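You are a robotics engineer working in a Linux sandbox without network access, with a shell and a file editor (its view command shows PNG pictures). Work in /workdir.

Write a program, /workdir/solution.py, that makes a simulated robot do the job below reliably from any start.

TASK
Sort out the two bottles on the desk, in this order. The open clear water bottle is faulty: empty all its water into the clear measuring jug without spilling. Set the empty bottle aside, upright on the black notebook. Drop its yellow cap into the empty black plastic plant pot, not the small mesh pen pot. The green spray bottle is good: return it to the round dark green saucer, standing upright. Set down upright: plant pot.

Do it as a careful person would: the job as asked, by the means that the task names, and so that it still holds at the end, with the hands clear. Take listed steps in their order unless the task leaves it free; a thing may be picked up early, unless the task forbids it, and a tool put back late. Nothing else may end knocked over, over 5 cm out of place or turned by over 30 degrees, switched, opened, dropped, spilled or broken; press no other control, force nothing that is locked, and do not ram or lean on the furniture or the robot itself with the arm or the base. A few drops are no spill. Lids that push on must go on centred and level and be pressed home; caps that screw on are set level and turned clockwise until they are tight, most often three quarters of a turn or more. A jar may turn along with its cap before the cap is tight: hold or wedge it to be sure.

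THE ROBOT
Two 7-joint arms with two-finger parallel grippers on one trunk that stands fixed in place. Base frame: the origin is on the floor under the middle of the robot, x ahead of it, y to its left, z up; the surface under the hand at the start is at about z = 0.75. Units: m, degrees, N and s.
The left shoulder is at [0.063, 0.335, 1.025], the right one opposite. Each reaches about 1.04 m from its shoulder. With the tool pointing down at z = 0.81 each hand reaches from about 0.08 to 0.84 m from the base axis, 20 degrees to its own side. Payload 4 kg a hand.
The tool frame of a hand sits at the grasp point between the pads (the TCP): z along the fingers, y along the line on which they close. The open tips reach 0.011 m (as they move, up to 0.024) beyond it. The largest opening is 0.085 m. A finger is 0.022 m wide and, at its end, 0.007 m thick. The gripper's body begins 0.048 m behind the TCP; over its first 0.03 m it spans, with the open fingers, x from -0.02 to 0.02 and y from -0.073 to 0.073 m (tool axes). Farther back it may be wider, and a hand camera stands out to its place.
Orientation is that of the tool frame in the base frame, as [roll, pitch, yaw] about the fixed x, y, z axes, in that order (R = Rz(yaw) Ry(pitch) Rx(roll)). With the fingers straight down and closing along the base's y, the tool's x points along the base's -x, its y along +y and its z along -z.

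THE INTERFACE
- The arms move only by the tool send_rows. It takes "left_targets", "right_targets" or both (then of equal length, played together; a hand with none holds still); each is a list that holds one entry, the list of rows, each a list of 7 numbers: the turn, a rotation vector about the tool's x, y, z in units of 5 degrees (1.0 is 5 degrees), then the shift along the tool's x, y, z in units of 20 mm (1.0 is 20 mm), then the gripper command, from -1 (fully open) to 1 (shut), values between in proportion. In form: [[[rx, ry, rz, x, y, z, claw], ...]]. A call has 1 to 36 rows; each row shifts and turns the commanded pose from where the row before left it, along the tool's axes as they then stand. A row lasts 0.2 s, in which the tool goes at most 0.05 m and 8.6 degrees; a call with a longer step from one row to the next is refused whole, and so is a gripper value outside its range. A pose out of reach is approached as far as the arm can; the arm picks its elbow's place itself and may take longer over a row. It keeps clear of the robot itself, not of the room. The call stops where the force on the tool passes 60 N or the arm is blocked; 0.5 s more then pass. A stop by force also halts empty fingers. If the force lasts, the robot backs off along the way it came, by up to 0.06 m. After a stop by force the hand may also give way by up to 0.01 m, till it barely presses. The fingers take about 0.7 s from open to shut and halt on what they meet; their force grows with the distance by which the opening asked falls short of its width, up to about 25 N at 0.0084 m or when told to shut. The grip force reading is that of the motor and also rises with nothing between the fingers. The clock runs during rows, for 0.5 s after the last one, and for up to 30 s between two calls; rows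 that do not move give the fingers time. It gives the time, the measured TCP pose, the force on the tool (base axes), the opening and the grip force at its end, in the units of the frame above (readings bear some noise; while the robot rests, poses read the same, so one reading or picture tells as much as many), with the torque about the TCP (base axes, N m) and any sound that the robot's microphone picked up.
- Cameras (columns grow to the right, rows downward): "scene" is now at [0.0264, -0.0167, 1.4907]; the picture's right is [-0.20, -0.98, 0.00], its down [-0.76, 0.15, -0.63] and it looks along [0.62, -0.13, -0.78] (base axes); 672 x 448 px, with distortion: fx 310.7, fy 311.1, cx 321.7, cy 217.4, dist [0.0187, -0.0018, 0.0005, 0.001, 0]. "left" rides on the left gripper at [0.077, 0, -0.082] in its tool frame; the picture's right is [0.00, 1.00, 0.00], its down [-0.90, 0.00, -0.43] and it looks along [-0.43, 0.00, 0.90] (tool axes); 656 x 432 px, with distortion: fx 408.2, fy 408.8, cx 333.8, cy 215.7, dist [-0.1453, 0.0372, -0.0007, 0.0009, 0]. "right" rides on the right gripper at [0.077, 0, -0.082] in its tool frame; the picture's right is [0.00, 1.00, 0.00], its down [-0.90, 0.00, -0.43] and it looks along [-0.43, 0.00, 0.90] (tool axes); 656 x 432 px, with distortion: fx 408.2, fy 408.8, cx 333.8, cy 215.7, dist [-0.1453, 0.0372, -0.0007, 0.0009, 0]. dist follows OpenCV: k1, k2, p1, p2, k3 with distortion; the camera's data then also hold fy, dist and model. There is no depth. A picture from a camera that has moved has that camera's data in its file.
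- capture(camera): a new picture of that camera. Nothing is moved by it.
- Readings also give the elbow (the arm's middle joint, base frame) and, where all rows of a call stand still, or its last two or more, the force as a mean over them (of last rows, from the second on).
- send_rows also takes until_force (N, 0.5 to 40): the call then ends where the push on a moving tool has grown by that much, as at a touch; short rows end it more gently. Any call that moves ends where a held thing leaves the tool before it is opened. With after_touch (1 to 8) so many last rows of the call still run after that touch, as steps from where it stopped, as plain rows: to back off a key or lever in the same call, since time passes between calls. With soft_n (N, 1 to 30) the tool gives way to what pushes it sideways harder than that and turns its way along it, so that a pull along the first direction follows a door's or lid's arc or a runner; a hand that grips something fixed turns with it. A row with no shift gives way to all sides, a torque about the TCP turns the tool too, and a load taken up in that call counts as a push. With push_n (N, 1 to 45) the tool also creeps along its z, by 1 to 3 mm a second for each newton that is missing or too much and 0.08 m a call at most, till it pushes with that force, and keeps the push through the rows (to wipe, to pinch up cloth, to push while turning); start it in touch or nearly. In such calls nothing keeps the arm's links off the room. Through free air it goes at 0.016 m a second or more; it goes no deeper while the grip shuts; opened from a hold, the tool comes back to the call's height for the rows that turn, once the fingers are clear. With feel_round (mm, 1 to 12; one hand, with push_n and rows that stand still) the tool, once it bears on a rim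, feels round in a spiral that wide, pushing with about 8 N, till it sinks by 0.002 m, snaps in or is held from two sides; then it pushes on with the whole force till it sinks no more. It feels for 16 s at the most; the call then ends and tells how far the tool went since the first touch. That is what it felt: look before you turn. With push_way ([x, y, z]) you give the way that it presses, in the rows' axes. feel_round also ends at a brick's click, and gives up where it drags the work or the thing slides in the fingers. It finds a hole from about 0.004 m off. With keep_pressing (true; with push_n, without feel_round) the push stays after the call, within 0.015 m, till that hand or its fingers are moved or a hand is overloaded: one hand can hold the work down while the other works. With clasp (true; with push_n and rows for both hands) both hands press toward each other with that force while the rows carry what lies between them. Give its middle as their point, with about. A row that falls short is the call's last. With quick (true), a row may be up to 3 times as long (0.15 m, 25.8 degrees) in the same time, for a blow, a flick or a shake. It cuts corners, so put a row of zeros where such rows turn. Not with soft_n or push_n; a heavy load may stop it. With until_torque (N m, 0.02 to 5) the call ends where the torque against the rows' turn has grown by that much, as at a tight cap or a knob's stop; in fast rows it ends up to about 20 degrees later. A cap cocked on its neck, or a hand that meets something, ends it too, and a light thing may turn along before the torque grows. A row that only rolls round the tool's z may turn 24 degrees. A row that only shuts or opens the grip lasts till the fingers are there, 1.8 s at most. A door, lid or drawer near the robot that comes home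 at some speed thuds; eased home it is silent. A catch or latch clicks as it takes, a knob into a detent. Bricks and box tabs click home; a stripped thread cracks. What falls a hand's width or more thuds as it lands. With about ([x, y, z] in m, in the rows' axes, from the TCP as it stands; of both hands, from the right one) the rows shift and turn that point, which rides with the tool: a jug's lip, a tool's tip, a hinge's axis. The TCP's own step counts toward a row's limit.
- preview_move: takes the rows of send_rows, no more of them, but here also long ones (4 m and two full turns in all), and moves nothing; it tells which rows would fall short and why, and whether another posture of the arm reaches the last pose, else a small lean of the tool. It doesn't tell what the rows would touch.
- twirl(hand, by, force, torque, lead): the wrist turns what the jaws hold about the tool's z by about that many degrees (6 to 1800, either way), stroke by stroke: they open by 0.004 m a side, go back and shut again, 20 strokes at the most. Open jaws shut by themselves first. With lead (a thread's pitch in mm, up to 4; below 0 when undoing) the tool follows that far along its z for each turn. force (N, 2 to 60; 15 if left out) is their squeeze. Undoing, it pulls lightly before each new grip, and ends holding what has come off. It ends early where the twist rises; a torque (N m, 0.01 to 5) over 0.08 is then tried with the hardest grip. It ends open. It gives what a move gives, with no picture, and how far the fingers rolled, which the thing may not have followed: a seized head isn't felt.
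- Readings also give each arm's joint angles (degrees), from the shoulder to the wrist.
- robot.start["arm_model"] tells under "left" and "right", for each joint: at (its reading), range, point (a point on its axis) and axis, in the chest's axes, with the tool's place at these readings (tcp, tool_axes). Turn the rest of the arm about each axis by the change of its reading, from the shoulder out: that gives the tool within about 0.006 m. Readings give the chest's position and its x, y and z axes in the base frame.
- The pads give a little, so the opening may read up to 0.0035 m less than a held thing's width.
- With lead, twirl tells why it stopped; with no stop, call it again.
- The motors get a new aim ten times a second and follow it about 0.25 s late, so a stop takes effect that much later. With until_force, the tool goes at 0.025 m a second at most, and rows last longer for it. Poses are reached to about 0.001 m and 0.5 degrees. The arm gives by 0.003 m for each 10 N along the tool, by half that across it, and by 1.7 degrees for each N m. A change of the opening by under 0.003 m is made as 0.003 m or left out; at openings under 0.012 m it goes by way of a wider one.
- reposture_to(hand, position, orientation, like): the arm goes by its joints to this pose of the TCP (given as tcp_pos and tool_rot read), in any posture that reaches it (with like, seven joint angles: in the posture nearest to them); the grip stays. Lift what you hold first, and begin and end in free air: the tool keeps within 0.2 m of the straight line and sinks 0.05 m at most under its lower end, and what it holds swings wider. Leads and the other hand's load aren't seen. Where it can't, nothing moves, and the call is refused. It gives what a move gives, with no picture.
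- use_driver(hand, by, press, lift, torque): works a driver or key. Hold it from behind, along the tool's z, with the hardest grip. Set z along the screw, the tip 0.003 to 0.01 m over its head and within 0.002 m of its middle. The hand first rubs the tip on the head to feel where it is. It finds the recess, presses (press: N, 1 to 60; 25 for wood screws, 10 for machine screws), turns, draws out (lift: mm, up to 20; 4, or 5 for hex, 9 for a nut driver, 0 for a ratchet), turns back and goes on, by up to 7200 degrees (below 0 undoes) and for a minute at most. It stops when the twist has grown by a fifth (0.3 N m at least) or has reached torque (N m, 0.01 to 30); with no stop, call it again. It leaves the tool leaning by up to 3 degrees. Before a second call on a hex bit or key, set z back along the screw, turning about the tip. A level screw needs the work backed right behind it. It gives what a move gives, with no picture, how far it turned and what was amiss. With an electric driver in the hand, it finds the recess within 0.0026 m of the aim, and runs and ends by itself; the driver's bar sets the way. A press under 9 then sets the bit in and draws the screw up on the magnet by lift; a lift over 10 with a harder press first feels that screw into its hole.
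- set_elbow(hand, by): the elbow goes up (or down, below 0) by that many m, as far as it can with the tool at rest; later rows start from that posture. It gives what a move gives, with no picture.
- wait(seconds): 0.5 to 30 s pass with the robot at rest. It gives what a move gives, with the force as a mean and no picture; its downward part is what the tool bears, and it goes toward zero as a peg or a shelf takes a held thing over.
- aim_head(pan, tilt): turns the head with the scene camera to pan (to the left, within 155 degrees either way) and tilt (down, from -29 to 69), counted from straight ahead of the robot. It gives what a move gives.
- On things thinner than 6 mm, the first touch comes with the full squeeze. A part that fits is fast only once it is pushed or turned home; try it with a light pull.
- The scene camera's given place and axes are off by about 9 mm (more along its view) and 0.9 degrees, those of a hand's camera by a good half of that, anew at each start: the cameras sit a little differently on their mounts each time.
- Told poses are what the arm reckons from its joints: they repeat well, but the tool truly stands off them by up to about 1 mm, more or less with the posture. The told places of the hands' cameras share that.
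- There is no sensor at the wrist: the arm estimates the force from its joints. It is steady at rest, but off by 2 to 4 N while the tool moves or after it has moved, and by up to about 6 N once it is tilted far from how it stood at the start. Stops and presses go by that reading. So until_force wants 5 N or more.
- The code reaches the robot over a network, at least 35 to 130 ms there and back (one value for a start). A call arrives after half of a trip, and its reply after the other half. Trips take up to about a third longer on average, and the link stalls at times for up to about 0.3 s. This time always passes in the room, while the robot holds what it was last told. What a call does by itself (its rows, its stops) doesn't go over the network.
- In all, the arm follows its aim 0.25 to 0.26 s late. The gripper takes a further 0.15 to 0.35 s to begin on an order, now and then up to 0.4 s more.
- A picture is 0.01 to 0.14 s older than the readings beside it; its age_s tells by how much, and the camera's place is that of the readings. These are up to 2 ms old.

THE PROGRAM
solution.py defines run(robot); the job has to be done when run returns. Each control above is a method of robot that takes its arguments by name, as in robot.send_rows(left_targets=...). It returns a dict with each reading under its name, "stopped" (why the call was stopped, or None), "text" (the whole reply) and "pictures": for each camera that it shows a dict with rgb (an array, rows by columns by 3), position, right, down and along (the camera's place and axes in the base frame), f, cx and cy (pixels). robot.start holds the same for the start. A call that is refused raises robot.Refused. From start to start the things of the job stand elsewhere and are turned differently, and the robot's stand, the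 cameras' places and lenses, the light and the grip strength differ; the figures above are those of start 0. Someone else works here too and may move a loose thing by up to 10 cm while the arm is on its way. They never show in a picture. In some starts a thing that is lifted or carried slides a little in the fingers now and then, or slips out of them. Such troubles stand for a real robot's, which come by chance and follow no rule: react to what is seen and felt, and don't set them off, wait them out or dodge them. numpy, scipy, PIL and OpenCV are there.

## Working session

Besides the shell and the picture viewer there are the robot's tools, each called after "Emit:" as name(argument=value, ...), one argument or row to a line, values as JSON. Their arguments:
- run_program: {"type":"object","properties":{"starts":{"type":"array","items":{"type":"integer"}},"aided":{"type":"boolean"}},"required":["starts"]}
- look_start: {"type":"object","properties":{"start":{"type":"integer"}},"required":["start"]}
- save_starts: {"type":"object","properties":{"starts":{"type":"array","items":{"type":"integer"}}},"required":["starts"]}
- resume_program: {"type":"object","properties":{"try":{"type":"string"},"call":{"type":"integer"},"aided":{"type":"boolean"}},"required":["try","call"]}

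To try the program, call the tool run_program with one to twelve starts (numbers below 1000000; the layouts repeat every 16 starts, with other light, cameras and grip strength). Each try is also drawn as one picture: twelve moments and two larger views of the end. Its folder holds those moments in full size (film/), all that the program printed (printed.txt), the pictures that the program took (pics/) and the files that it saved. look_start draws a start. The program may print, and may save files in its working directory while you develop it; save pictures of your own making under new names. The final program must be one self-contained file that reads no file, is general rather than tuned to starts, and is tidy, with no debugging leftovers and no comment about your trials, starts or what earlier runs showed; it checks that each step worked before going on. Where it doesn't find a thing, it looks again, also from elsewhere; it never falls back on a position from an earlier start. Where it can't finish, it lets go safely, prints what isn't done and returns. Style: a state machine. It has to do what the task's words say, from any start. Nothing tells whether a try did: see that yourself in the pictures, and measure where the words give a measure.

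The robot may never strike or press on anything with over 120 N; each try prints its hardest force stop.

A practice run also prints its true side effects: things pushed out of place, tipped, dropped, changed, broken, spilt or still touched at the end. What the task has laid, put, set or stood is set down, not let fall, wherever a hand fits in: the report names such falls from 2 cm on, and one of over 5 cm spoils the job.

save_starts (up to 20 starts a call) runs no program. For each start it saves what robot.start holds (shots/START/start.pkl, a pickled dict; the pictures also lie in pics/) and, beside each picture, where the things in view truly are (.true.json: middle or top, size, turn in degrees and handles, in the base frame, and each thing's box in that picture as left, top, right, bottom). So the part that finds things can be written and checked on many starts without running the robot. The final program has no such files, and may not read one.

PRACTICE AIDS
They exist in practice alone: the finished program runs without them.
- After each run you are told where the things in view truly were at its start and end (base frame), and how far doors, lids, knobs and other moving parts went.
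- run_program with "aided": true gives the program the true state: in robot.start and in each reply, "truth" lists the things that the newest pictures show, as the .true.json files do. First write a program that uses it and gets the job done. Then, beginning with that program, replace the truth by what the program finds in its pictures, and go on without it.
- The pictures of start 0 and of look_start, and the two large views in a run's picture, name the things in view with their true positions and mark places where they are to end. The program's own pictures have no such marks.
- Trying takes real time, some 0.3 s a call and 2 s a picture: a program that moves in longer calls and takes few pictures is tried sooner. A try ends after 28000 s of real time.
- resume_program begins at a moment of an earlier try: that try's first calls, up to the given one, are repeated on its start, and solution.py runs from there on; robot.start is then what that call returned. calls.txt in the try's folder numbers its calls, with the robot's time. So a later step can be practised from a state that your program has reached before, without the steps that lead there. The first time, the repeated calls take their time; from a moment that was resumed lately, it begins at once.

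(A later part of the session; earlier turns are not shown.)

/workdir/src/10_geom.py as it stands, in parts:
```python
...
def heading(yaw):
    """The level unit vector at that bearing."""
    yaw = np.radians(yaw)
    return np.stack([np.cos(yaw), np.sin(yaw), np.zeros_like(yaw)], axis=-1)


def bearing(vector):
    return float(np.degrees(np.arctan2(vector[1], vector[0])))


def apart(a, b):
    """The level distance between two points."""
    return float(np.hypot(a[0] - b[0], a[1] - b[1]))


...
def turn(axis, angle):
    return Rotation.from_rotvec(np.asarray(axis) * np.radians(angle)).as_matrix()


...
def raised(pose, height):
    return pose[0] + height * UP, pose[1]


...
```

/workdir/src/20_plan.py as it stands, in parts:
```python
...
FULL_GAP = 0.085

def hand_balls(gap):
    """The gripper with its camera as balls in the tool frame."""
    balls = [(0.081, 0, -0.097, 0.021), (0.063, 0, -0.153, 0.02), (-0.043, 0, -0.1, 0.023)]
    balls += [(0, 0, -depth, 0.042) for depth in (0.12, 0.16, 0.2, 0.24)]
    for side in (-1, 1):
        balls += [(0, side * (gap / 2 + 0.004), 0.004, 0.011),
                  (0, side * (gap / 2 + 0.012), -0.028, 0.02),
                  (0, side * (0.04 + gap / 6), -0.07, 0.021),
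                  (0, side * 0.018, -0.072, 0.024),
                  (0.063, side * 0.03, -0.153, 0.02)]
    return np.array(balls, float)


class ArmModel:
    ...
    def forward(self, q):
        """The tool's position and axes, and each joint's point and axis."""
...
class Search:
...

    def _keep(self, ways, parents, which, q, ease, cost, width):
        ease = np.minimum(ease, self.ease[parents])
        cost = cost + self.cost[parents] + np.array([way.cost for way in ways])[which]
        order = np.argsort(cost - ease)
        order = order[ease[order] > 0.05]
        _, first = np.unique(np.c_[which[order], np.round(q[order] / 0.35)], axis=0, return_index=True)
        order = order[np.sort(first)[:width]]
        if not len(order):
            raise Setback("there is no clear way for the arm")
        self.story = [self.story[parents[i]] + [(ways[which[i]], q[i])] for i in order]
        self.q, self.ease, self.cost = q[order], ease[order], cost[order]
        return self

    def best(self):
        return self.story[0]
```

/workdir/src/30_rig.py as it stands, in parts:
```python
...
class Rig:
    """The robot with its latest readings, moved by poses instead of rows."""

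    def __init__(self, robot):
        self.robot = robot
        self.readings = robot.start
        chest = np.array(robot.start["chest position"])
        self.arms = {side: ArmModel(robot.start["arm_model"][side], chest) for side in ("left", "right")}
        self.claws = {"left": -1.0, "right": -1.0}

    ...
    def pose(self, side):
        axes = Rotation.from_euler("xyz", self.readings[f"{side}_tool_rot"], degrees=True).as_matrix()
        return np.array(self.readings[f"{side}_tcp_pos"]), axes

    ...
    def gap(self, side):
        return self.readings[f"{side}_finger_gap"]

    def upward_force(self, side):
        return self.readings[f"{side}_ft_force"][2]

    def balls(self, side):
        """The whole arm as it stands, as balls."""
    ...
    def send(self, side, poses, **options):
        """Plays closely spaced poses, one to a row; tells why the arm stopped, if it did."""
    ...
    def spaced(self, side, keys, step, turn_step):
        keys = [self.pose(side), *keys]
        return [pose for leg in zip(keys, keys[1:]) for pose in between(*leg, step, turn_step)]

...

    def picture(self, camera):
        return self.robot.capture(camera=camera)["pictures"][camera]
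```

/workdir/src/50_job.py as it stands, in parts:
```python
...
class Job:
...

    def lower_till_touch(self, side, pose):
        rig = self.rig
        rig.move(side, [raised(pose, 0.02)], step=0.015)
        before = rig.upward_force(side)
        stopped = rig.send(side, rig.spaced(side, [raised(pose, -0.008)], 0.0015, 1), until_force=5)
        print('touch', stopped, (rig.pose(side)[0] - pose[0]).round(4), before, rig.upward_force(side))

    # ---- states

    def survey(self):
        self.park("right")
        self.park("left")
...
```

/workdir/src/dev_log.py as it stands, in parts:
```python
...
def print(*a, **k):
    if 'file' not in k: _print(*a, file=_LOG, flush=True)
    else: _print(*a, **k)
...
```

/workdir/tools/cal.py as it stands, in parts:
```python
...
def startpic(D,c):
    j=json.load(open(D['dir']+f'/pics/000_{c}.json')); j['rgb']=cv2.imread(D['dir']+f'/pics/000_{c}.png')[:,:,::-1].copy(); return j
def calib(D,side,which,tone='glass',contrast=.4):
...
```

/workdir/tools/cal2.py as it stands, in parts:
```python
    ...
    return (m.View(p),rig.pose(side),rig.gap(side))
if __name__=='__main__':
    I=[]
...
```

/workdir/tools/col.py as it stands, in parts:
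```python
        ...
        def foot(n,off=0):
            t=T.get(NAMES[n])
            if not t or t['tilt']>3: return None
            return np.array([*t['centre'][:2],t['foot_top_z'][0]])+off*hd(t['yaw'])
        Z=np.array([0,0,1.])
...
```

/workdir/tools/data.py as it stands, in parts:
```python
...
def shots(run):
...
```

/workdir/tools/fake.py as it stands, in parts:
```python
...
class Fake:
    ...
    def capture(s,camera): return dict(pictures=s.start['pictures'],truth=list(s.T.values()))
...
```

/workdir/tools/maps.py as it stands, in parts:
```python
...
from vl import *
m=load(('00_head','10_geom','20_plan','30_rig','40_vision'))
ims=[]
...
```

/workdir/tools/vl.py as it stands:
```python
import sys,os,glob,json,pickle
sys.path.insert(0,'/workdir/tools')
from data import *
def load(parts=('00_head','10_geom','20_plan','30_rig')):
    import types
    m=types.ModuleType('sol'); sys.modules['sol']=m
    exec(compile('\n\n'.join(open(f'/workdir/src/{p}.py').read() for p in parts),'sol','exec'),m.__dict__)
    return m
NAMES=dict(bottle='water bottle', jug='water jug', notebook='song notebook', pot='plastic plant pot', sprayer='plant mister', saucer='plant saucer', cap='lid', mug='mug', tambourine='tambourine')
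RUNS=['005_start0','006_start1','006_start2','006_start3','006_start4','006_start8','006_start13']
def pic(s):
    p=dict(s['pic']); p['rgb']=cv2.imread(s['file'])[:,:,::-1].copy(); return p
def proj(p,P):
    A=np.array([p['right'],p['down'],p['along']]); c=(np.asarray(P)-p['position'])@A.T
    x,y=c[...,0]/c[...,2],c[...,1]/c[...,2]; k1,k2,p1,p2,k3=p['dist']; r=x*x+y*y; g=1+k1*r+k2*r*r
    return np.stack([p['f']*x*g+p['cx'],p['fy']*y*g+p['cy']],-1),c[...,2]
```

View /workdir/view/b.jpg

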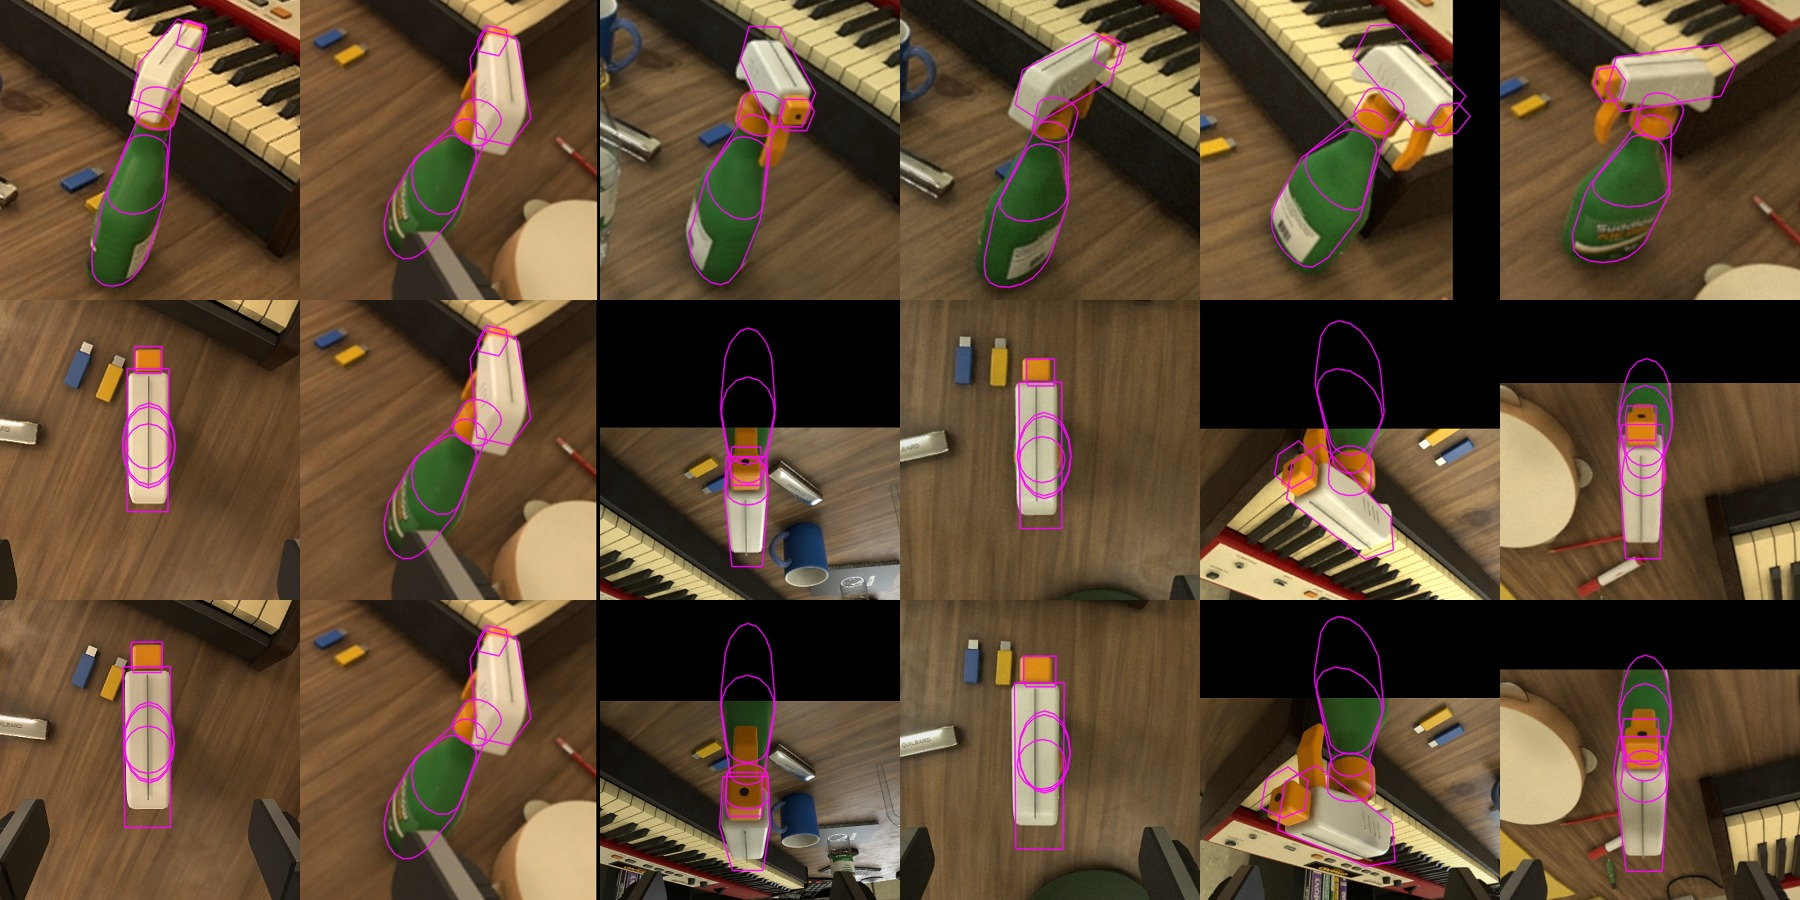

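```bash
cd /workdir && mkdir -p old && cp src/*.py old/ && cat > src/00_head.py <<'EOF'
"""Sorts out the two bottles on the desk.

The left hand empties the water bottle into the jug, stands it on the notebook
and drops its cap into the plant pot; the right hand stands the spray bottle on
the saucer. Things are found by fitting their shapes to the pictures, and every
move is tried on a model of the arm first. Job is the state machine on top.

Lengths are in metres and angles in degrees; joint vectors are in radians.
A pose is a pair of a position and a matrix whose columns are the axes.
"""
from collections import Counter
from contextlib import suppress
from copy import copy
from dataclasses import dataclass, field, replace
from itertools import product

import cv2
import numpy as np
from scipy.optimize import least_squares
from scipy.spatial.transform import Rotation

UP = np.array([0.0, 0.0, 1.0])
OTHER = {"left": "right", "right": "left"}

DESK = 0.75
DESK_AREA = np.array([[0.38, -0.74], [0.98, 0.66]])
CLUTTER_TOP = DESK + 0.05       # the flat things lying about
PIANO_TOP = DESK + 0.115

BOTTLE_RADIUS, BOTTLE_HEIGHT = 0.032, 0.213
JUG_RADIUS, JUG_HEIGHT = 0.059, 0.145
POT_RADIUS, POT_HEIGHT, POT_FLOOR = 0.065, 0.12, 0.003
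CAP_RADIUS, CAP_HEIGHT = 0.016, 0.013
NOTEBOOK_HALF, NOTEBOOK_HEIGHT = np.array([0.076, 0.105]), 0.013
SAUCER_RADIUS, SAUCER_HEIGHT, SAUCER_FLOOR = 0.097, 0.019, 0.005


class Setback(Exception):
    """A step did not work out; the state machine decides what follows."""


@dataclass
class Thing:
    """Where a thing is: the foot of its upright axis, and its own axes."""
    foot: np.ndarray
    axes: np.ndarray = field(default_factory=lambda: np.eye(3))

    @property
    def upright(self):
        return self.axes[2, 2] > 0.9

    def at(self, height):
        """The point that far up its axis."""
        return self.foot + height * self.axes[:, 2]
EOF
python3 - <<'EOF'
s=open('/workdir/src/20_plan.py').read()
s=s.replace('''def hand_balls(gap):''','''def fingertip(gap):
    """How far the tips reach beyond the TCP at that opening."""
    return 0.024 - 0.013 * (gap / FULL_GAP) ** 2


def hand_balls(gap):''')
a=s.index('    def _keep(')
s=s[:a]+'''    def _keep(self, ways, parents, which, q, ease, cost, width):
        ease = np.minimum(ease, self.ease[parents])
        cost = cost + self.cost[parents] + np.array([way.cost for way in ways])[which]
        order = np.argsort(cost - ease)
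        order = order[ease[order] > 0.05]
        _, first = np.unique(np.c_[which[order], np.round(q[order] / 0.35)], axis=0, return_index=True)
        order = order[np.sort(first)[:width]]
        if not len(order):
            raise Setback("there is no clear way for the arm")
        self.story = [self.story[parents[i]] + [(ways[which[i]], q[i])] for i in order]
        self.q, self.ease, self.cost = q[order], ease[order], cost[order]
        return self

    def split(self, kind):
        """One search for each kind of first way, the most promising first."""
        kinds = [kind(story[0][0]) for story in self.story]
        for chosen in dict.fromkeys(kinds):
            part, rows = copy(self), [row for row, each in enumerate(kinds) if each == chosen]
            part.story = [self.story[row] for row in rows]
            part.q, part.ease, part.cost = self.q[rows], self.ease[rows], self.cost[rows]
            yield part

    @property
    def merit(self):
        return self.ease[0] - self.cost[0]

    @property
    def first(self):
        """The best story's first way, and the posture at its end."""
        return self.story[0][0]
'''
open('/workdir/src/20_plan.py','w').write(s)
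s=open('/workdir/src/30_rig.py').read()
s=s.replace('''    def upward_force(self, side):
        return self.readings[f"{side}_ft_force"][2]

''','')
s=s.replace('''for side in ("left", "right")}''','''for side in OTHER}''')
s=s.replace('''    def picture(self, camera):
        return self.robot.capture(camera=camera)["pictures"][camera]''','''    def lower_till_touch(self, side, pose):
        """Feels down toward a pose at which a touch is due; an early touch has to come twice."""
        last = np.inf
        while self.send(side, self.spaced(side, [raised(pose, -0.015)], 0.0015, 1), until_force=5):
            above = self.pose(side)[0][2] - pose[0][2]
            if self.gap(side) < 0.004 or above < 0.005 or last - above < 0.003:
                break
            last = above

    def picture(self, camera):
        return self.robot.capture(camera=camera)["pictures"][camera]''')
open('/workdir/src/30_rig.py','w').write(s)
EOF
cat > src/40_vision.py <<'EOF'
# ---------------------------------------------------------------- how things look

def lathe(*profile, sides=16):
    """The corners of a round body from its rings: height and radius, or half widths along x and y."""
    circle = heading(np.arange(sides) * 360 / sides)
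    return np.vstack([circle * (ring[1], ring[-1], 0) + ring[0] * UP for ring in profile])


def block(xs, ys, zs):
    return np.array(list(product(xs, ys, zs)), float)


@dataclass
class Part:
    """A convex piece of a thing, and the tone that it shows."""
    tone: str
    corners: np.ndarray
    weight: float = 1.0
    solid: float = 0.5          # its filling's share of the score; the rest is its outline's
    contrast: float = 0.5       # the step of tone that counts in full
    line: bool = False          # its outline is a thin line instead of a step
    screens: bool = False       # it may hide the thing's other parts


@dataclass
class Look:
    """A thing's parts, the bulkiest first, and the score from which it counts as seen."""
    parts: list
    enough: float
    yaws: tuple = (0,)
    girth: float = 0.0          # the height of its axis when fallen over, if it can fall over


LOOKS = {
    "pot": Look([Part("black", lathe((0, 0.048), (POT_HEIGHT, POT_RADIUS)))], 0.55),
    "notebook": Look([Part("grey", block((-1, 1), (-1, 1), (0, 1)) * (*NOTEBOOK_HALF, NOTEBOOK_HEIGHT))],
                     0.5, range(0, 180, 15)),
    "saucer": Look([Part("moss", lathe((0, 0.085), (SAUCER_HEIGHT, SAUCER_RADIUS), sides=24))], 0.55),
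    "mug": Look([Part("blue", lathe((0, 0.038), (0.085, 0.039)))], 0.5),
    "tambourine": Look([Part("white", lathe((0.045, 0.098), (0.048, 0.098), sides=24))], 0.65),
    "sprayer": Look([Part("green", lathe((0, 0.036, 0.022), (0.015, 0.04, 0.025), (0.08, 0.04, 0.025), (0.135, 0.015))),
                     Part("white", np.vstack([block((-0.045, 0.02), (-0.012, 0.012), (0.224,)),
                                              block((-0.045, 0.039), (-0.012, 0.012), (0.197,))]), screens=True),
                     Part("orange", lathe((0.162, 0.0155), (0.181, 0.0155), sides=12), 0.4),
                     Part("orange", block((-0.059, -0.046), (-0.008, 0.008), (0.203, 0.219)), 0.5),
                     Part("orange", block((-0.044, -0.034), (-0.006, 0.006), (0.16, 0.192)), 0.3)],
                    0.45, range(0, 360, 20), 0.026),
    "bottle": Look([Part("label", lathe((0.06, 0.0325), (0.113, 0.0325)), solid=0.4),
                    Part("yellow", lathe((0.195, 0.0152), (0.2, 0.0152)), solid=0.1)], 0.45, girth=BOTTLE_RADIUS),
    "jug": Look([Part("glass", lathe((0, 0.049), (JUG_HEIGHT, JUG_RADIUS), sides=24), 0.7, 0, 0.14),
                 Part("glass", lathe((0.003, 0.049), sides=24), 1.0, 0.1, 0.16),
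                 Part("glass", lathe((JUG_HEIGHT, JUG_RADIUS), sides=24), 1.3, 0, 0.05, line=True)], 0.52),
    "cap": Look([Part("yellow", lathe((0, CAP_RADIUS), (CAP_HEIGHT, CAP_RADIUS - 0.001)))], 0.7),
}
MEMORY_STICK = Look([Part("yellow", block((-0.02, 0.02), (-0.0095, 0.0095), (0, 0.008)))], 0.5, range(0, 180, 20))
BALL = lathe((-0.9, 0.45), (0, 1.05), (0.9, 0.45), sides=6)


def hand_bodies(gap):
    """The gripper as convex bodies in the tool frame: the fingers, then the wrist and the camera."""
    tip, half = fingertip(gap), gap / 2
    pad = block((-0.011, 0.011), (half, half + 0.008), (tip - 0.0375, tip))
    finger = np.vstack([block((-0.008, 0.008), (half, half + 0.014), (tip - 0.012,)),
                        block((-0.018, 0.018), (half - 0.004, half + 0.028), (tip - 0.062,)),
                        block((-0.018, 0.018), (0.005, 0.05 + gap / 6), (-0.08,))])
    return [pad, pad * (1, -1, 1), finger, finger * (1, -1, 1),
            lathe((-0.055, 0.02, 0.04), (-0.1, 0.045), (-0.25, 0.045), sides=8),
            block((0.04, 0.1), (-0.03, 0.03), (-0.17, -0.085))]


def robot_bodies(rig, camera):
    """What of the robot may stand in that camera's way."""
    bodies = []
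    for side in OTHER:
        position, axes = rig.pose(side)
        bodies += [position + body @ axes.T for body in hand_bodies(rig.gap(side))[:4 if side == camera else None]]
        if side != camera:
            joints = rig.arms[side].forward(rig.joints(side)[None])[2][0]
            ends = [*joints[1::2], position - 0.2 * axes[:, 2]]
            bodies += [np.vstack([start + 0.05 * BALL, end + 0.05 * BALL]) for start, end in zip(ends, ends[1:])]
    return bodies


# ---------------------------------------------------------------- seeing

COARSE, FINE = 0.008, 0.002     # how far off an outline may be at the start and the end of a search


def ramp(value, zero, one):
    return np.clip((value - zero) / (one - zero), 0, 1)


def desk_grid(step, area):
    x, y = np.meshgrid(*(np.arange(low, high, step) for low, high in area.T))
    return np.column_stack([x.ravel(), y.ravel(), np.full(x.size, DESK)])


class View:
    """A picture split into tones, with its camera and with what stands in its way."""

    DIRECTIONS = heading(np.arange(24) * 15.0 + 4)[:, :2]
    SPOTS = 40

    def __init__(self, picture, robot=()):
        self.position = np.array(picture["position"], float)
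        self.axes = np.array([picture["right"], picture["down"], picture["along"]], float).T
        self.focal = np.array([picture["f"], picture.get("fy", picture["f"])])
        self.centre = np.array([picture["cx"], picture["cy"]])
        self.lens = picture.get("dist", [0.0] * 5)
        self.robot = list(robot)
        self.cover = np.full(picture["rgb"].shape[:2], np.inf, np.float32)      # the depth of what is in the way
        self.tones = self._tones(picture["rgb"])

    def remounted(self, error):
        """The view with its camera shifted and turned, both in its own axes."""
        view = copy(self)
        view.position = self.position + self.axes @ error[:3]
        view.axes = self.axes @ Rotation.from_rotvec(error[3:], degrees=True).as_matrix()
        return view

    def project(self, points):
        """The pixels and depths of points."""
        local = (points - self.position) @ self.axes
        depth = np.maximum(local[..., 2], 1e-3)
        x, y = local[..., 0] / depth, local[..., 1] / depth
        k1, k2, p1, p2, k3 = self.lens
        square = np.minimum(x * x + y * y, 2.0)
        swell = 1 + square * (k1 + square * (k2 + square * k3)) + 2 * (p1 * y + p2 * x)
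        return np.stack([x * swell + p2 * square, y * swell + p1 * square], axis=-1) * self.focal + self.centre, depth

    def _tones(self, rgb):
        """How much each pixel is of each tone, judged against the desk's wood."""
        red, green, blue = cv2.split(np.log(cv2.GaussianBlur(rgb.astype(np.float32), (0, 0), 0.7) + 4))
        red, blue = red - green, blue - green
        warmth = 0.57 * (red - 0.08) - 0.82 * (blue + 0.19)         # from neutral toward wood
        verdure = -0.82 * (red - 0.08) - 0.57 * (blue + 0.19)       # from both toward green
        pixels = self.project(desk_grid(0.01, DESK_AREA + [[0.08, 0.1], [-0.1, 0]]))[0]
        wood = np.hstack([self._sample(channel, pixels[:, None]) for channel in (warmth, verdure, green)])
        wood = wood[(np.abs(wood - (0.33, 0, 4.6)) < (0.23, 0.12, 0.8)).all(axis=1)]
        wood = (np.median(wood, axis=0) if len(wood) > 20 else np.array([0.3, 0.0, 4.48])).tolist()
        light, verdure = green - wood[2], verdure - wood[1]
        pale = ramp(cv2.GaussianBlur(warmth, (0, 0), 0.8), wood[0], -0.03)
        limits = {"yellow": [ramp(0.4 * light - blue, 0.65, 1.0), ramp(light, -0.5, -0.2),
                             ramp(red, 0.5, 0.38), ramp(red, -0.15, 0)],
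                  "orange": [ramp(blue, -0.75, -1.15), ramp(red, 0.33, 0.48)],
                  "green": [ramp(red, 0.0, -0.3), ramp(blue, -0.2, -0.4), ramp(light, -1.0, -0.7)],
                  "white": [ramp(light, 0.15, 0.45), ramp(blue, -0.52, -0.36)],
                  "label": [ramp(light + 0.6 * pale, 0.15, 0.85), ramp(pale, 0.0, 0.4)],
                  "blue": [ramp(blue, 0.0, 0.25), ramp(red, -0.1, -0.3)],
                  "black": [ramp(light, -0.35, -0.8), ramp(warmth - wood[0], 0.12, -0.05), ramp(verdure, 0.28, 0.18)],
                  "moss": [ramp(verdure, 0.07, 0.2), ramp(light, 0.25, 0), ramp(red, -0.5, -0.3), ramp(blue, 0, -0.1)],
                  "grey": [ramp(pale, 0.25, 0.75), ramp(light, 0.6, 0.35), ramp(light, -1.1, -0.8),
                           ramp(np.abs(verdure), 0.2, 0.1)]}
        tones = {name: np.min(each, axis=0) for name, each in limits.items()}
        tones["label"] = np.maximum(tones["label"], 0.6 * tones["green"])
        tones["glass"] = cv2.GaussianBlur(0.25 * light - 3 * warmth, (0, 0), 0.6)
        tones["metal"] = light - 1.5 * warmth
        return tones

    @staticmethod
    def _sample(image, pixels, smoothing=cv2.INTER_LINEAR):
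        """The image's values at the pixels, and zero outside it."""
        grid = np.clip(pixels, -9, 9999).astype(np.float32).reshape(len(pixels), -1, 2)
        return cv2.remap(image, grid, None, smoothing, borderMode=cv2.BORDER_CONSTANT).reshape(pixels.shape[:-1])

    def hide(self, bodies):
        """Marks as hidden just what lies behind the robot or these convex bodies."""
        self.cover = np.full_like(self.cover, np.inf)
        for pixels, depth in sorted(map(self.project, self.robot + bodies), key=lambda body: -body[1].mean()):
            if (depth > 0.02).sum() > 2:
                hull = cv2.convexHull(pixels[depth > 0.02].astype(np.int32))
                cv2.fillConvexPoly(self.cover, hull, float(depth.mean()))

    def _outline(self, pixels):
        """Evenly spaced spots on the hull of each set of pixels, and the outward normals there."""
        corners = np.take_along_axis(pixels, (pixels @ self.DIRECTIONS.T).argmax(axis=1)[..., None], axis=1)
        edges = np.roll(corners, -1, axis=1) - corners
        lengths = np.linalg.norm(edges, axis=2) + 1e-9
        ends = np.cumsum(lengths, axis=1)
        marks = ends[:, -1:] * (np.arange(self.SPOTS) + 0.5) / self.SPOTS
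        pick = np.arange(len(pixels))[:, None], (ends[:, None] < marks[..., None]).sum(axis=2)
        along = edges[pick] / lengths[pick][..., None]
        return corners[pick] + along * (marks - ends[pick] + lengths[pick])[..., None], along[..., ::-1] * (1, -1)

    def _match(self, part, pixels, depths, screens, slack):
        """For each pose of a part, how well the picture bears it out and how much of it is in sight."""
        depth = depths.mean(axis=1, keepdims=True)
        spots, normals = self._outline(pixels)
        spokes = spots - spots.mean(axis=1, keepdims=True)
        step = normals * np.maximum(1.8, slack * self.focal[0] / depth)[..., None]
        within = spots - spokes * np.resize((0.15, 0.55, 0.3, 0.8), self.SPOTS)[:, None]
        places = np.stack([spots, spots - step, spots + step, within, spots + 0.2 * spokes + 2 * step], axis=1)
        on, inner, outer, filling, halo = np.moveaxis(self._sample(self.tones[part.tone], places), 1, 0)
        seen = (self._sample(self.cover, places[:, 2:4], cv2.INTER_NEAREST) > depth[..., None]).all(axis=1)
        seen &= depths.min(axis=1, keepdims=True) > 0.02
        for screen, screen_depths in screens:
            inside = (spots @ self.DIRECTIONS.T < (screen @ self.DIRECTIONS.T).max(axis=1, keepdims=True)).all(axis=2)
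            seen &= ~(inside & (screen_depths.mean(axis=1, keepdims=True) < depth))
        evidence = 0.0
        for share, change in ((1 - part.solid, on - (inner + outer) / 2 if part.line else inner - outer),
                              (part.solid, (filling - halo) / 2)):
            change = change / part.contrast     # one far too strong belongs to something else
            evidence = evidence + share * np.clip(change, -1, 1) * np.interp(np.abs(change), (4, 8), (1, 0.2))
        return (evidence * seen).mean(axis=1), seen.mean(axis=1)

    def match(self, parts, feet, axes, slack):
        """The same for a whole thing, by its parts' weights."""
        shapes = [self.project(feet[:, None] + part.corners @ np.swapaxes(axes, 1, 2)) for part in parts]
        results = [self._match(part, *shape, [screen for other, screen in zip(parts, shapes)
                                              if other.screens and other is not part], slack)
                   for part, shape in zip(parts, shapes)]
        return np.average(results, axis=0, weights=[part.weight for part in parts])


def likeness(parts, views, feet, axes, slack):
    """How well the views show a thing at each pose, about 1 at best; near views count for more."""
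    evidence, seen = np.stack([view.match(parts, feet, axes, slack) for view in views], axis=1)
    nearness = np.array([1 / (0.1 + np.linalg.norm(feet - view.position, axis=1)) for view in views])
    mean = (nearness * evidence).sum(axis=0) / ((nearness * seen).sum(axis=0) + 1e-6)
    return mean * 1.3 * seen.sum(axis=0) / (seen.sum(axis=0) + 0.3)


def climb(rate, guesses, spread, rounds=12, brood=192):
    """The best-rated parameters near the guesses: ever fewer of them breed ever closer variations."""
    random = np.random.default_rng(0)
    scores = rate(guesses, COARSE)
    for number in range(rounds):
        best = np.argsort(-scores)[:max(1, 32 >> number // 2)]
        changes = random.normal(size=(len(best), brood // len(best), len(spread))) * spread * 0.8 ** number
        young = np.concatenate([guesses[best, None], guesses[best, None] + changes], axis=1)
        rated = rate(young.reshape(-1, len(spread)), max(FINE, COARSE * 0.8 ** number)).reshape(young.shape[:2])
        guesses, scores = young[np.arange(len(best)), rated.argmax(axis=1)], rated.max(axis=1)
    return guesses[scores.argmax()], float(scores.max())


def fit(look, views, area, support, fallen=False, expected=None):
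    """The pose in the area at which the views show a thing best, and its score.

    A guess is the middle of the bulkiest part over its support, and yaw, tilt and roll.
    """
    middle = look.parts[0].corners[:, 2].mean()
    height, tilt = (look.girth, 90) if fallen else (middle, 0)

    def poses(guesses):
        axes = Rotation.from_euler("ZYZ", guesses[:, 3:], degrees=True).as_matrix()
        return guesses[:, :3] + support(guesses[:, :3])[:, None] * UP - middle * axes[:, :, 2], axes

    def rate(guesses, slack, parts=look.parts):
        score = likeness(parts, views, *poses(guesses), slack)
        if expected is not None:
            score += 0.1 * (np.linalg.norm((guesses[:, :3] - expected.at(middle))[:, :2], axis=1) < 0.02)
        return score - 0.02 * (np.abs(guesses[:, 2] - height) / 0.01 + np.abs(guesses[:, 4] - tilt) / 6)

    guesses = desk_grid(0.012, area)[:, :2]
    guesses = np.hstack([guesses, np.tile((height, 0, tilt, tilt), (len(guesses), 1))])
    turns = list(product(range(0, 360, 15), (90, -90)) if fallen else product(look.yaws, (0,)))
    if len(turns) > 1:
        best = guesses[np.argsort(-rate(guesses, COARSE, look.parts[:1]))[:50]]
        guesses = np.vstack([best + (0, 0, 0, yaw, 0, roll - tilt) for yaw, roll in turns])
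    spread = (0.005, 0.005, 0.003, 5, 2, 6) if fallen else (0.005, 0.005, 0, 10, 0, 0)
    guess, score = climb(rate, guesses, np.array(spread), rounds=14 if fallen else 12)
    return Thing(*(each[0] for each in poses(guess[None]))), score


def around(point, reach):
    return np.array([point[:2] - reach, point[:2] + reach])


def level(height):
    """A support that is the same everywhere."""
    return lambda points: np.full(len(points), height)


class Eyes:
    """Takes pictures and keeps track of where the things are."""

    def __init__(self, rig):
        self.rig = rig
        self.things = {}
        self.scene_error = None
        self.hand_errors = {side: [] for side in OTHER}
        for side in OTHER:
            self._gauge_hand(side, View(rig.robot.start["pictures"][side]))

    def view(self, camera):
        view = View(self.rig.picture(camera), robot_bodies(self.rig, camera))
        if camera == "scene":
            return view if self.scene_error is None else view.remounted(self.scene_error)
        if self.rig.gap(camera) > FULL_GAP - 0.002 and len(self.hand_errors[camera]) < 3:
            self._gauge_hand(camera, view)
        return view.remounted(np.mean(self.hand_errors[camera] or [np.zeros(6)], axis=0))

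    def _gauge_hand(self, side, view):
        """Measures how a hand's camera sits by the light edges of its own open pads."""
        (position, axes), half = self.rig.pose(side), self.rig.gap(side) / 2
        edge = block((0.011,), (half + 0.0003, half + 0.006), (-0.0265, 0.011))
        parts = [Part("metal", edge * (1, sign, 1), solid=0, contrast=0.4) for sign in (1, -1)]

        def rate(shifts, slack):
            return likeness(parts, [view], position - shifts @ view.axes.T, np.tile(axes, (len(shifts), 1, 1)), slack / 5)

        shift, score = climb(rate, np.random.default_rng(0).normal(0, 0.0045, (1500, 3)), np.full(3, 0.0012), rounds=14)
        if score > 0.7:
            self.hand_errors[side].append([*shift, 0, 0, 0])

    def _gauge_scene(self, scene, hands):
        """Measures how the scene camera sits by the plain things that the hands see from nearer."""
        points, pixels = [], []
        for look in map(LOOKS.get, ("pot", "notebook", "saucer", "mug", "tambourine", "sprayer")):
            rough, score = fit(look, [scene], DESK_AREA, level(DESK))
            hand = min(hands, key=lambda view: apart(view.position, rough.foot))
            close, close_score = fit(look, [hand], around(rough.foot, 0.06), level(DESK))
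            if min(score, close_score) > look.enough:
                middle = look.parts[0].corners[:, 2].mean()
                points.append(close.at(middle))
                pixels.append(scene.project(rough.at(middle))[0])
        usual = np.repeat((0.009, 0.9), 3)

        def misfit(error):
            seen = scene.remounted(error * usual).project(np.reshape(points, (-1, 3)))[0]
            return np.concatenate([(seen - np.reshape(pixels, (-1, 2))).ravel() / 1.2, error])

        self.scene_error = least_squares(misfit, np.zeros(6), loss="soft_l1").x * usual

    def all_views(self):
        """A view from each of the three cameras."""
        scene, *hands = map(self.view, ("scene", *OTHER))
        if self.scene_error is None:
            for view in (scene, *hands):
                view.hide([])
            self._gauge_scene(scene, hands)
            scene = scene.remounted(self.scene_error)
        return [scene, *hands]

    def support(self, points):
        """The level of what lies under each point."""
        levels = np.full(len(points), DESK)
        if "notebook" in self.things:
            local = (points - self.things["notebook"].foot) @ self.things["notebook"].axes
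            levels[(np.abs(local[:, :2]) < NOTEBOOK_HALF).all(axis=1)] += NOTEBOOK_HEIGHT
        if "saucer" in self.things:
            levels[np.linalg.norm((points - self.things["saucer"].foot)[:, :2], axis=1) < SAUCER_RADIUS] += SAUCER_FLOOR
        return levels

    def _hide_others(self, views, *names):
        bodies = [thing.foot + part.corners @ thing.axes.T for name, thing in self.things.items()
                  if name in ("pot", "mug", "sprayer", "bottle") and name not in names for part in LOOKS[name].parts]
        for view in views:
            view.hide(bodies)

    def find(self, name, views, reach=None):
        """Looks for a thing within reach of its last place, or anywhere, and notes where it is."""
        look, last = LOOKS[name], self.things.get(name)
        area = around(last.at(0.08), reach) if reach else DESK_AREA
        support = self.support if name in ("bottle", "cap", "sprayer") else level(DESK)
        self._hide_others(views, name)
        thing, score = fit(look, views, area, support, expected=last)
        if name == "cap" and fit(MEMORY_STICK, views, around(thing.foot, 0.02), support)[1] > score:
            for view in views:
                view.hide([thing.foot + 0.035 * BALL + 0.02 * UP])
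            thing, score = fit(look, views, area, support, expected=last)
        if look.girth and (score < look.enough + 0.15 or last is not None and not last.upright):
            fallen, fallen_score = fit(look, views, area, level(DESK), fallen=True, expected=last)
            thing, score = max((thing, score), (fallen, fallen_score - 0.05), key=lambda each: each[1])
        if score < look.enough:
            return None
        self.things[name] = thing
        return thing

    def cap_in_pot(self, view):
        pot = self.things["pot"]
        self._hide_others([view], "pot")
        cap, score = fit(LOOKS["cap"], [view], around(pot.foot, 0.04), level(pot.foot[2] + POT_FLOOR))
        return score > 0.45 and apart(cap.foot, pot.foot) < 0.048

    def as_held(self, hold, pose, views):
        """The hold after any slide or pivot between the pads that the views show."""
        position, axes = pose

        def holds(guesses):
            pivot = Rotation.from_rotvec(guesses[:, 2:] * (0, 1, 0), degrees=True).as_matrix()
            return pivot @ hold.foot + guesses[:, :2] @ np.eye(3)[::2], pivot @ hold.axes

        def rate(guesses, slack):
            feet, turned = holds(guesses)
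            return (likeness(LOOKS[hold.name].parts, views, position + feet @ axes.T, axes @ turned, slack)
                    - np.abs(guesses) @ (1.5, 1.5, 0.003))

        self._hide_others(views, hold.name)
        guesses = block(np.linspace(-0.03, 0.03, 9), np.linspace(-0.03, 0.03, 9), np.linspace(-32, 32, 17))
        guess, score = climb(rate, guesses, np.array([0.004, 0.004, 2]))
        if score < 0.3 or (np.abs(guess) < (0.005, 0.005, 3)).all():
            return hold
        foot, turned = (each[0] for each in holds(guess[None]))
        return replace(hold, foot=foot, axes=turned)
EOF
cat > tools/ev.py <<'EOF'
import sys,time; sys.path.insert(0,'tools')
from vl import *
m=load(('00_head','10_geom','20_plan','30_rig','40_vision'))
np.set_printoptions(precision=2,suppress=True,linewidth=200)
def startpic(D,c):
    j=json.load(open(D['dir']+f'/pics/000_{c}.json')); j['rgb']=cv2.imread(D['dir']+f'/pics/000_{c}.png')[:,:,::-1].copy(); return j
class R:
    def __init__(s,D): s.start=dict(D['start'],pictures={c:startpic(D,c) for c in ('left','right')})
def true(T,n):
    if isinstance(T,list): T={t['name']:t for t in T}
    t=T.get(NAMES[n])
    if not t: return None
    return m.Thing(np.array([*t['centre'][:2],t['foot_top_z'][0]])+{'jug':-0.0165,'sprayer':0.0095,'mug':-0.019}.get(n,0)*m.heading(t['yaw']),m.turn(m.UP,t['yaw']))
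class Replay:
    """Eyes on recorded pictures."""
    def __init__(s,run):
        s.D=shots(run); s.S=s.D['shots']; s.rig=m.Rig(R(s.D)); s.eyes=m.Eyes(s.rig); s.queue=[]
        s.rig.picture=lambda c:pic(s.queue.pop(0))
    def view(s,k):
        s.rig.readings=s.S[k]['readings']; s.queue=[s.S[k]]; return s.eyes.view(s.S[k]['camera'])
    def all(s,k=0):
        s.rig.readings=s.S[k]['readings']; s.queue=s.S[k:k+3]; return s.eyes.all_views()
    def truth(s,*ks): return {t['name']:t for k in ks for t in s.S[k]['truth']}
LAST=[]
_fit=m.fit
def fit(*a,**k):
    r=_fit(*a,**k); LAST.append(r[1]); return r
m.fit=fit
def err(f,t,n):
    sc='/'.join('%.2f'%x for x in LAST); LAST.clear()
    if f is None: return 'NONE '+sc
    if t is None: return '? '+sc
    d=1000*(f.foot-t.foot); y=''
    dy=m.bearing(f.axes[:,0])-m.bearing(t.axes[:,0])
    if n=='sprayer': y=' y%+d'%((dy+180)%360-180)
    if n=='notebook': y=' y%+d'%((dy+90)%180-90)
    return '%+d,%+d %s%s%s'%(d[0],d[1],sc,y,'' if f.upright else ' FALLEN')
if __name__=='__main__':
    for r in sys.argv[1:] or RUNS[1:]:
        t0=time.time(); P=Replay(r); V=P.all(); T=P.truth(0,1,2); LAST.clear()
        print(r,'cal %.1fs'%(time.time()-t0),P.eyes.scene_error*[1000,1000,1000,1,1,1],len(P.eyes.hand_errors['left']),len(P.eyes.hand_errors['right']))
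        print('  ',' | '.join(n[:4]+' '+err(P.eyes.find(n,V),true(T,n),n) for n in m.LOOKS),'%.1fs'%(time.time()-t0))
EOF
python3 tools/ev.py
```

```text
006_start1 cal 2.5s [ 0.03 -3.25 -0.58  0.5   0.02  0.08] 2 2
   pot +0,-3 0.96 | note +4,+0 0.80 y-1 | sauc -4,-2 1.03 | mug ? 0.76 | tamb ? 1.06 | spra -3,-1 0.81 y+0 | bott -1,-1 0.66 | jug +0,+0 0.70 | cap -1,-5 1.01/0.85 8.6s
006_start2 cal 2.5s [-1.87 -2.69 -5.24  0.67 -0.24 -0.02] 2 2
   pot +0,+0 0.91 | note +0,-5 0.99 y+0 | sauc -4,-5 0.95 | mug ? 0.76 | tamb ? 0.94 | spra +0,-2 0.85 y-1 | bott +1,-4 0.61 | jug +0,-3 0.61 | cap NONE 0.95/1.16/0.70 9.1s
006_start3 cal 2.6s [-1.29  1.85 19.61 -0.67 -0.26  0.28] 2 2
   pot +3,-2 1.04 | note +7,-1 0.98 y+0 | sauc +0,+0 1.12 | mug ? 0.68 | tamb ? 1.04 | spra -1,+1 0.79 y+1 | bott +0,+1 0.68 | jug +2,+0 0.74 | cap +3,-2 0.98/0.73 9.2s
006_start4 cal 2.9s [ 0.95 -5.44 11.03  0.05 -0.48 -0.76] 2 2
   pot +0,+0 0.93 | note -2,+3 0.98 y+0 | sauc +0,+1 1.05 | mug ? 0.77 | tamb ? 1.07 | spra -1,+4 0.76 y+1 | bott +0,+0 0.51/0.56 | jug +2,+2 0.70 | cap -1,+0 1.02/0.71 10.7s
006_start8 cal 2.6s [-4.86  1.23 -7.7  -0.36 -0.64  0.41] 2 2
   pot +0,+0 0.92 | note -2,+1 0.94 y+0 | sauc -5,+8 0.90 | mug ? 0.77 | tamb ? 1.01 | spra +0,-1 0.76 y+4 | bott +0,+0 0.65 | jug -3,+10 0.55 | cap +0,+0 1.12/0.78 8.9s
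006_start13 cal 2.6s [ 3.67  5.37 20.49 -0.6  -0.08  0.19] 2 2
   pot +1,+2 1.03 | note +6,+5 0.97 y+0 | sauc -1,+1 1.11 | mug ? 0.74 | tamb ? 1.05 | spra -5,+1 0.79 y-3 | bott +2,+1 0.45/0.50 | jug +4,+0 0.65 | cap NONE 0.89/1.07/0.59 9.9s
```

```bash
cd /workdir && cat > tools/parts.py <<'EOF'
import sys; sys.path.insert(0,'tools')
from ev import *
name=sys.argv[1]
for r in RUNS[1:]:
    P=Replay(r); V=P.all(); T=P.truth(0,1,2)
    for n in m.LOOKS:
        if true(T,n): P.eyes.things[n]=true(T,n)
    out=[]
    for k in map(int,sys.argv[2].split(',')):
        if k>=len(P.S): continue
        v=V[k] if k<3 else P.view(k); t=true(P.truth(0,1,2,k),name)
        P.eyes._hide_others([v],name)
        f,sc=_=m.fit(m.LOOKS[name],[v],m.around(t.foot,.007),m.level(t.foot[2]))
        ps=[v.match([p],f.foot[None],f.axes[None],.002)[:,0] for p in m.LOOKS[name].parts]
        out.append('%d: %.2f (%s)'%(k,sc,' '.join('%d/%d'%(100*a,100*b) for a,b in ps)))
    print(r,' | '.join(out))
EOF
python3 tools/parts.py cap 0,1,2,12,13; python3 tools/parts.py bottle 0,1,2,4,11
```

```text
006_start1 0: 0.99 (99/100) | 1: 0.72 (45/52) | 2: 0.00 (0/0) | 12: 1.00 (100/100) | 13: 1.00 (99/100)
006_start2 0: 0.00 (0/0) | 1: 1.00 (100/100) | 2: 0.03 (2/100) | 12: 1.00 (100/100) | 13: 0.97 (96/100)
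006_start3 0: 0.85 (59/60) | 1: 1.00 (100/100) | 2: 0.71 (71/100) | 12: 1.00 (100/100) | 13: 1.00 (100/100)
006_start4 0: 0.99 (99/100) | 1: 1.00 (100/100) | 2: 0.38 (15/22) | 12: 1.00 (100/100) | 13: 1.00 (100/100)
006_start8 0: 1.00 (99/100) | 1: 1.00 (100/100) | 2: 0.00 (0/0) | 12: 1.00 (99/100) | 13: 1.00 (100/100)
006_start13 0: 0.00 (0/0) | 1: 1.00 (100/100) | 2: 0.03 (3/100) | 12: 1.00 (99/100) | 13: 1.00 (100/100)
006_start1 0: 0.64 (78/100 50/100) | 1: 0.72 (88/100 0/0) | 2: 0.47 (26/100 68/100) | 4: 0.73 (76/100 69/100) | 11: 0.49 (44/100 52/100)
006_start2 0: 0.60 (73/100 46/100) | 1: 0.72 (88/100 0/0) | 2: 0.44 (20/100 67/100) | 4: 0.72 (76/100 68/100) | 11: 0.54 (54/100 53/100)
006_start3 0: 0.61 (63/100 58/100) | 1: 0.55 (67/100 0/0) | 2: 0.64 (63/100 64/100) | 4: 0.60 (61/100 58/100) | 11: 0.67 (82/100 52/100)
006_start4 0: 0.54 (64/100 43/100) | 1: 0.72 (82/100 62/100) | 2: 0.43 (34/100 52/100) | 4: 0.65 (72/100 57/100) | 11: 0.38 (30/100 45/100)
006_start8 0: 0.75 (79/100 69/100) | 1: 0.65 (79/100 0/0) | 2: 0.48 (28/100 67/100) | 4: 0.75 (82/100 66/100) | 11: 0.76 (89/100 62/100)
006_start13 0: 0.62 (76/100 48/100) | 1: 0.69 (69/100 67/100) | 2: 0.49 (47/100 49/100) | 4: 0.73 (78/100 68/100) | 11: 0.58 (64/100 52/100)
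```

```bash
cd /workdir && cat > tools/botx.py <<'EOF'
import sys; sys.path.insert(0,'tools')
from ev import *
C=[]
for r in RUNS[1:]:
    P=Replay(r); V=P.all()
    for k in (0,2,4,11):
        v=V[k] if k<3 else P.view(k); t=true(P.truth(0,1,2,k),'bottle'); v.hide([])
        f,sc=m.fit(m.LOOKS['bottle'],[v],m.around(t.foot,.007),m.level(t.foot[2]))
        g=v.tones['glass']; me=v.tones['metal']
        # glass=.25l-3w ; metal=l-1.5w
        light=(me-g/2)/.875; warm=(light-me)/1.5
        C.append((k,v,f,light,warm))
rnd=np.random.default_rng(0)
def z(part):
    out={}
    for k,v,f,_,_ in C:
        I=lambda n:np.tile(np.eye(3),(n,1,1))
        T=m.likeness([part],[v],f.foot+np.c_[rnd.normal(size=(20,2))*.001,np.zeros(20)],I(20),.002).max()
        G=np.c_[rnd.uniform(-.15,.15,(800,2)),np.zeros(800)]; G=G[np.linalg.norm(G,axis=1)>.04]
        F=m.likeness([part],[v],f.foot+G,I(len(G)),.002)
        out.setdefault(k,[]).append((T,np.percentile(F,99.7)))
    return ' | '.join('T %.2f/%.2f F %.2f'%(np.mean(o,0)[0],np.min(o,0)[0],np.mean(o,0)[1]) for o in out.values())
L=m.LOOKS['bottle'].parts
print('now   ',z(L[0]))
print('c.3   ',z(m.replace(L[0],contrast=.3)))
print('c.3 s.2',z(m.replace(L[0],contrast=.3,solid=.2)))
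for a,b in ((1,1.5),(1,3),(.5,3),(0,3)):
    for k,v,f,l,w in C: v.tones['x']=np.maximum(a*l-b*w,-9).astype(np.float32)
    for c in (.3,.5): print(a,b,c,z(m.replace(L[0],tone='x',contrast=c,solid=.3)))
print('body',z(m.Part('glass',m.lathe((0.005,.03),(.135,.032),(.19,.013)),solid=.2,contrast=.2)))
print('ring',z(L[1])); print('ring c.3',z(m.replace(L[1],contrast=.3)))
for z0,z1,r in ((.194,.201,.0152),(.195,.2,.0162),(.193,.199,.0155),(.196,.202,.0155)): print('ring',z0,z1,r,z(m.Part('yellow',m.lathe((z0,r),(z1,r)),solid=0,contrast=.35)))
EOF
python3 tools/botx.py
```

```text
now    T 0.73/0.64 F 0.37 | T 0.37/0.24 F 0.25 | T 0.76/0.63 F 0.20 | T 0.61/0.28 F 0.20
c.3    T 0.78/0.69 F 0.48 | T 0.44/0.27 F 0.35 | T 0.83/0.71 F 0.27 | T 0.71/0.40 F 0.27
c.3 s.2 T 0.84/0.71 F 0.45 | T 0.49/0.33 F 0.30 | T 0.90/0.78 F 0.24 | T 0.71/0.40 F 0.24
1 1.5 0.3 T 0.75/0.63 F 0.53 | T 0.34/0.14 F 0.28 | T 0.80/0.66 F 0.27 | T 0.67/0.42 F 0.36
1 1.5 0.5 T 0.72/0.60 F 0.41 | T 0.26/0.11 F 0.22 | T 0.74/0.59 F 0.22 | T 0.58/0.31 F 0.27
1 3 0.3 T 0.74/0.57 F 0.61 | T 0.39/0.19 F 0.33 | T 0.79/0.68 F 0.29 | T 0.63/0.36 F 0.40
1 3 0.5 T 0.76/0.63 F 0.55 | T 0.33/0.11 F 0.26 | T 0.81/0.67 F 0.26 | T 0.59/0.28 F 0.35
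0.5 3 0.3 T 0.78/0.60 F 0.56 | T 0.37/0.21 F 0.32 | T 0.82/0.72 F 0.28 | T 0.53/0.19 F 0.38
0.5 3 0.5 T 0.76/0.61 F 0.54 | T 0.30/0.15 F 0.26 | T 0.80/0.66 F 0.22 | T 0.46/0.11 F 0.30
0 3 0.3 T 0.78/0.60 F 0.58 | T 0.34/0.22 F 0.31 | T 0.82/0.72 F 0.27 | T 0.31/-0.06 F 0.37
0 3 0.5 T 0.73/0.57 F 0.44 | T 0.22/0.15 F 0.23 | T 0.75/0.66 F 0.21 | T 0.25/-0.08 F 0.29
body T 0.78/0.67 F 0.44 | T 0.44/0.28 F 0.33 | T 0.51/0.43 F 0.24 | T 0.22/-0.21 F 0.28
ring T 0.53/0.44 F 0.25 | T 0.62/0.51 F 0.14 | T 0.63/0.54 F 0.16 | T 0.54/0.45 F 0.21
ring c.3 T 0.62/0.52 F 0.30 | T 0.66/0.55 F 0.13 | T 0.64/0.56 F 0.21 | T 0.57/0.48 F 0.24
ring 0.194 0.201 0.0152 T 0.65/0.56 F 0.23 | T 0.68/0.55 F 0.14 | T 0.71/0.64 F 0.17 | T 0.56/0.44 F 0.24
ring 0.195 0.2 0.0162 T 0.67/0.57 F 0.24 | T 0.71/0.58 F 0.15 | T 0.77/0.66 F 0.20 | T 0.58/0.49 F 0.23
ring 0.193 0.199 0.0155 T 0.65/0.56 F 0.23 | T 0.68/0.54 F 0.09 | T 0.67/0.56 F 0.16 | T 0.50/0.33 F 0.25
ring 0.196 0.202 0.0155 T 0.65/0.55 F 0.27 | T 0.67/0.54 F 0.14 | T 0.74/0.65 F 0.19 | T 0.55/0.49 F 0.23
```

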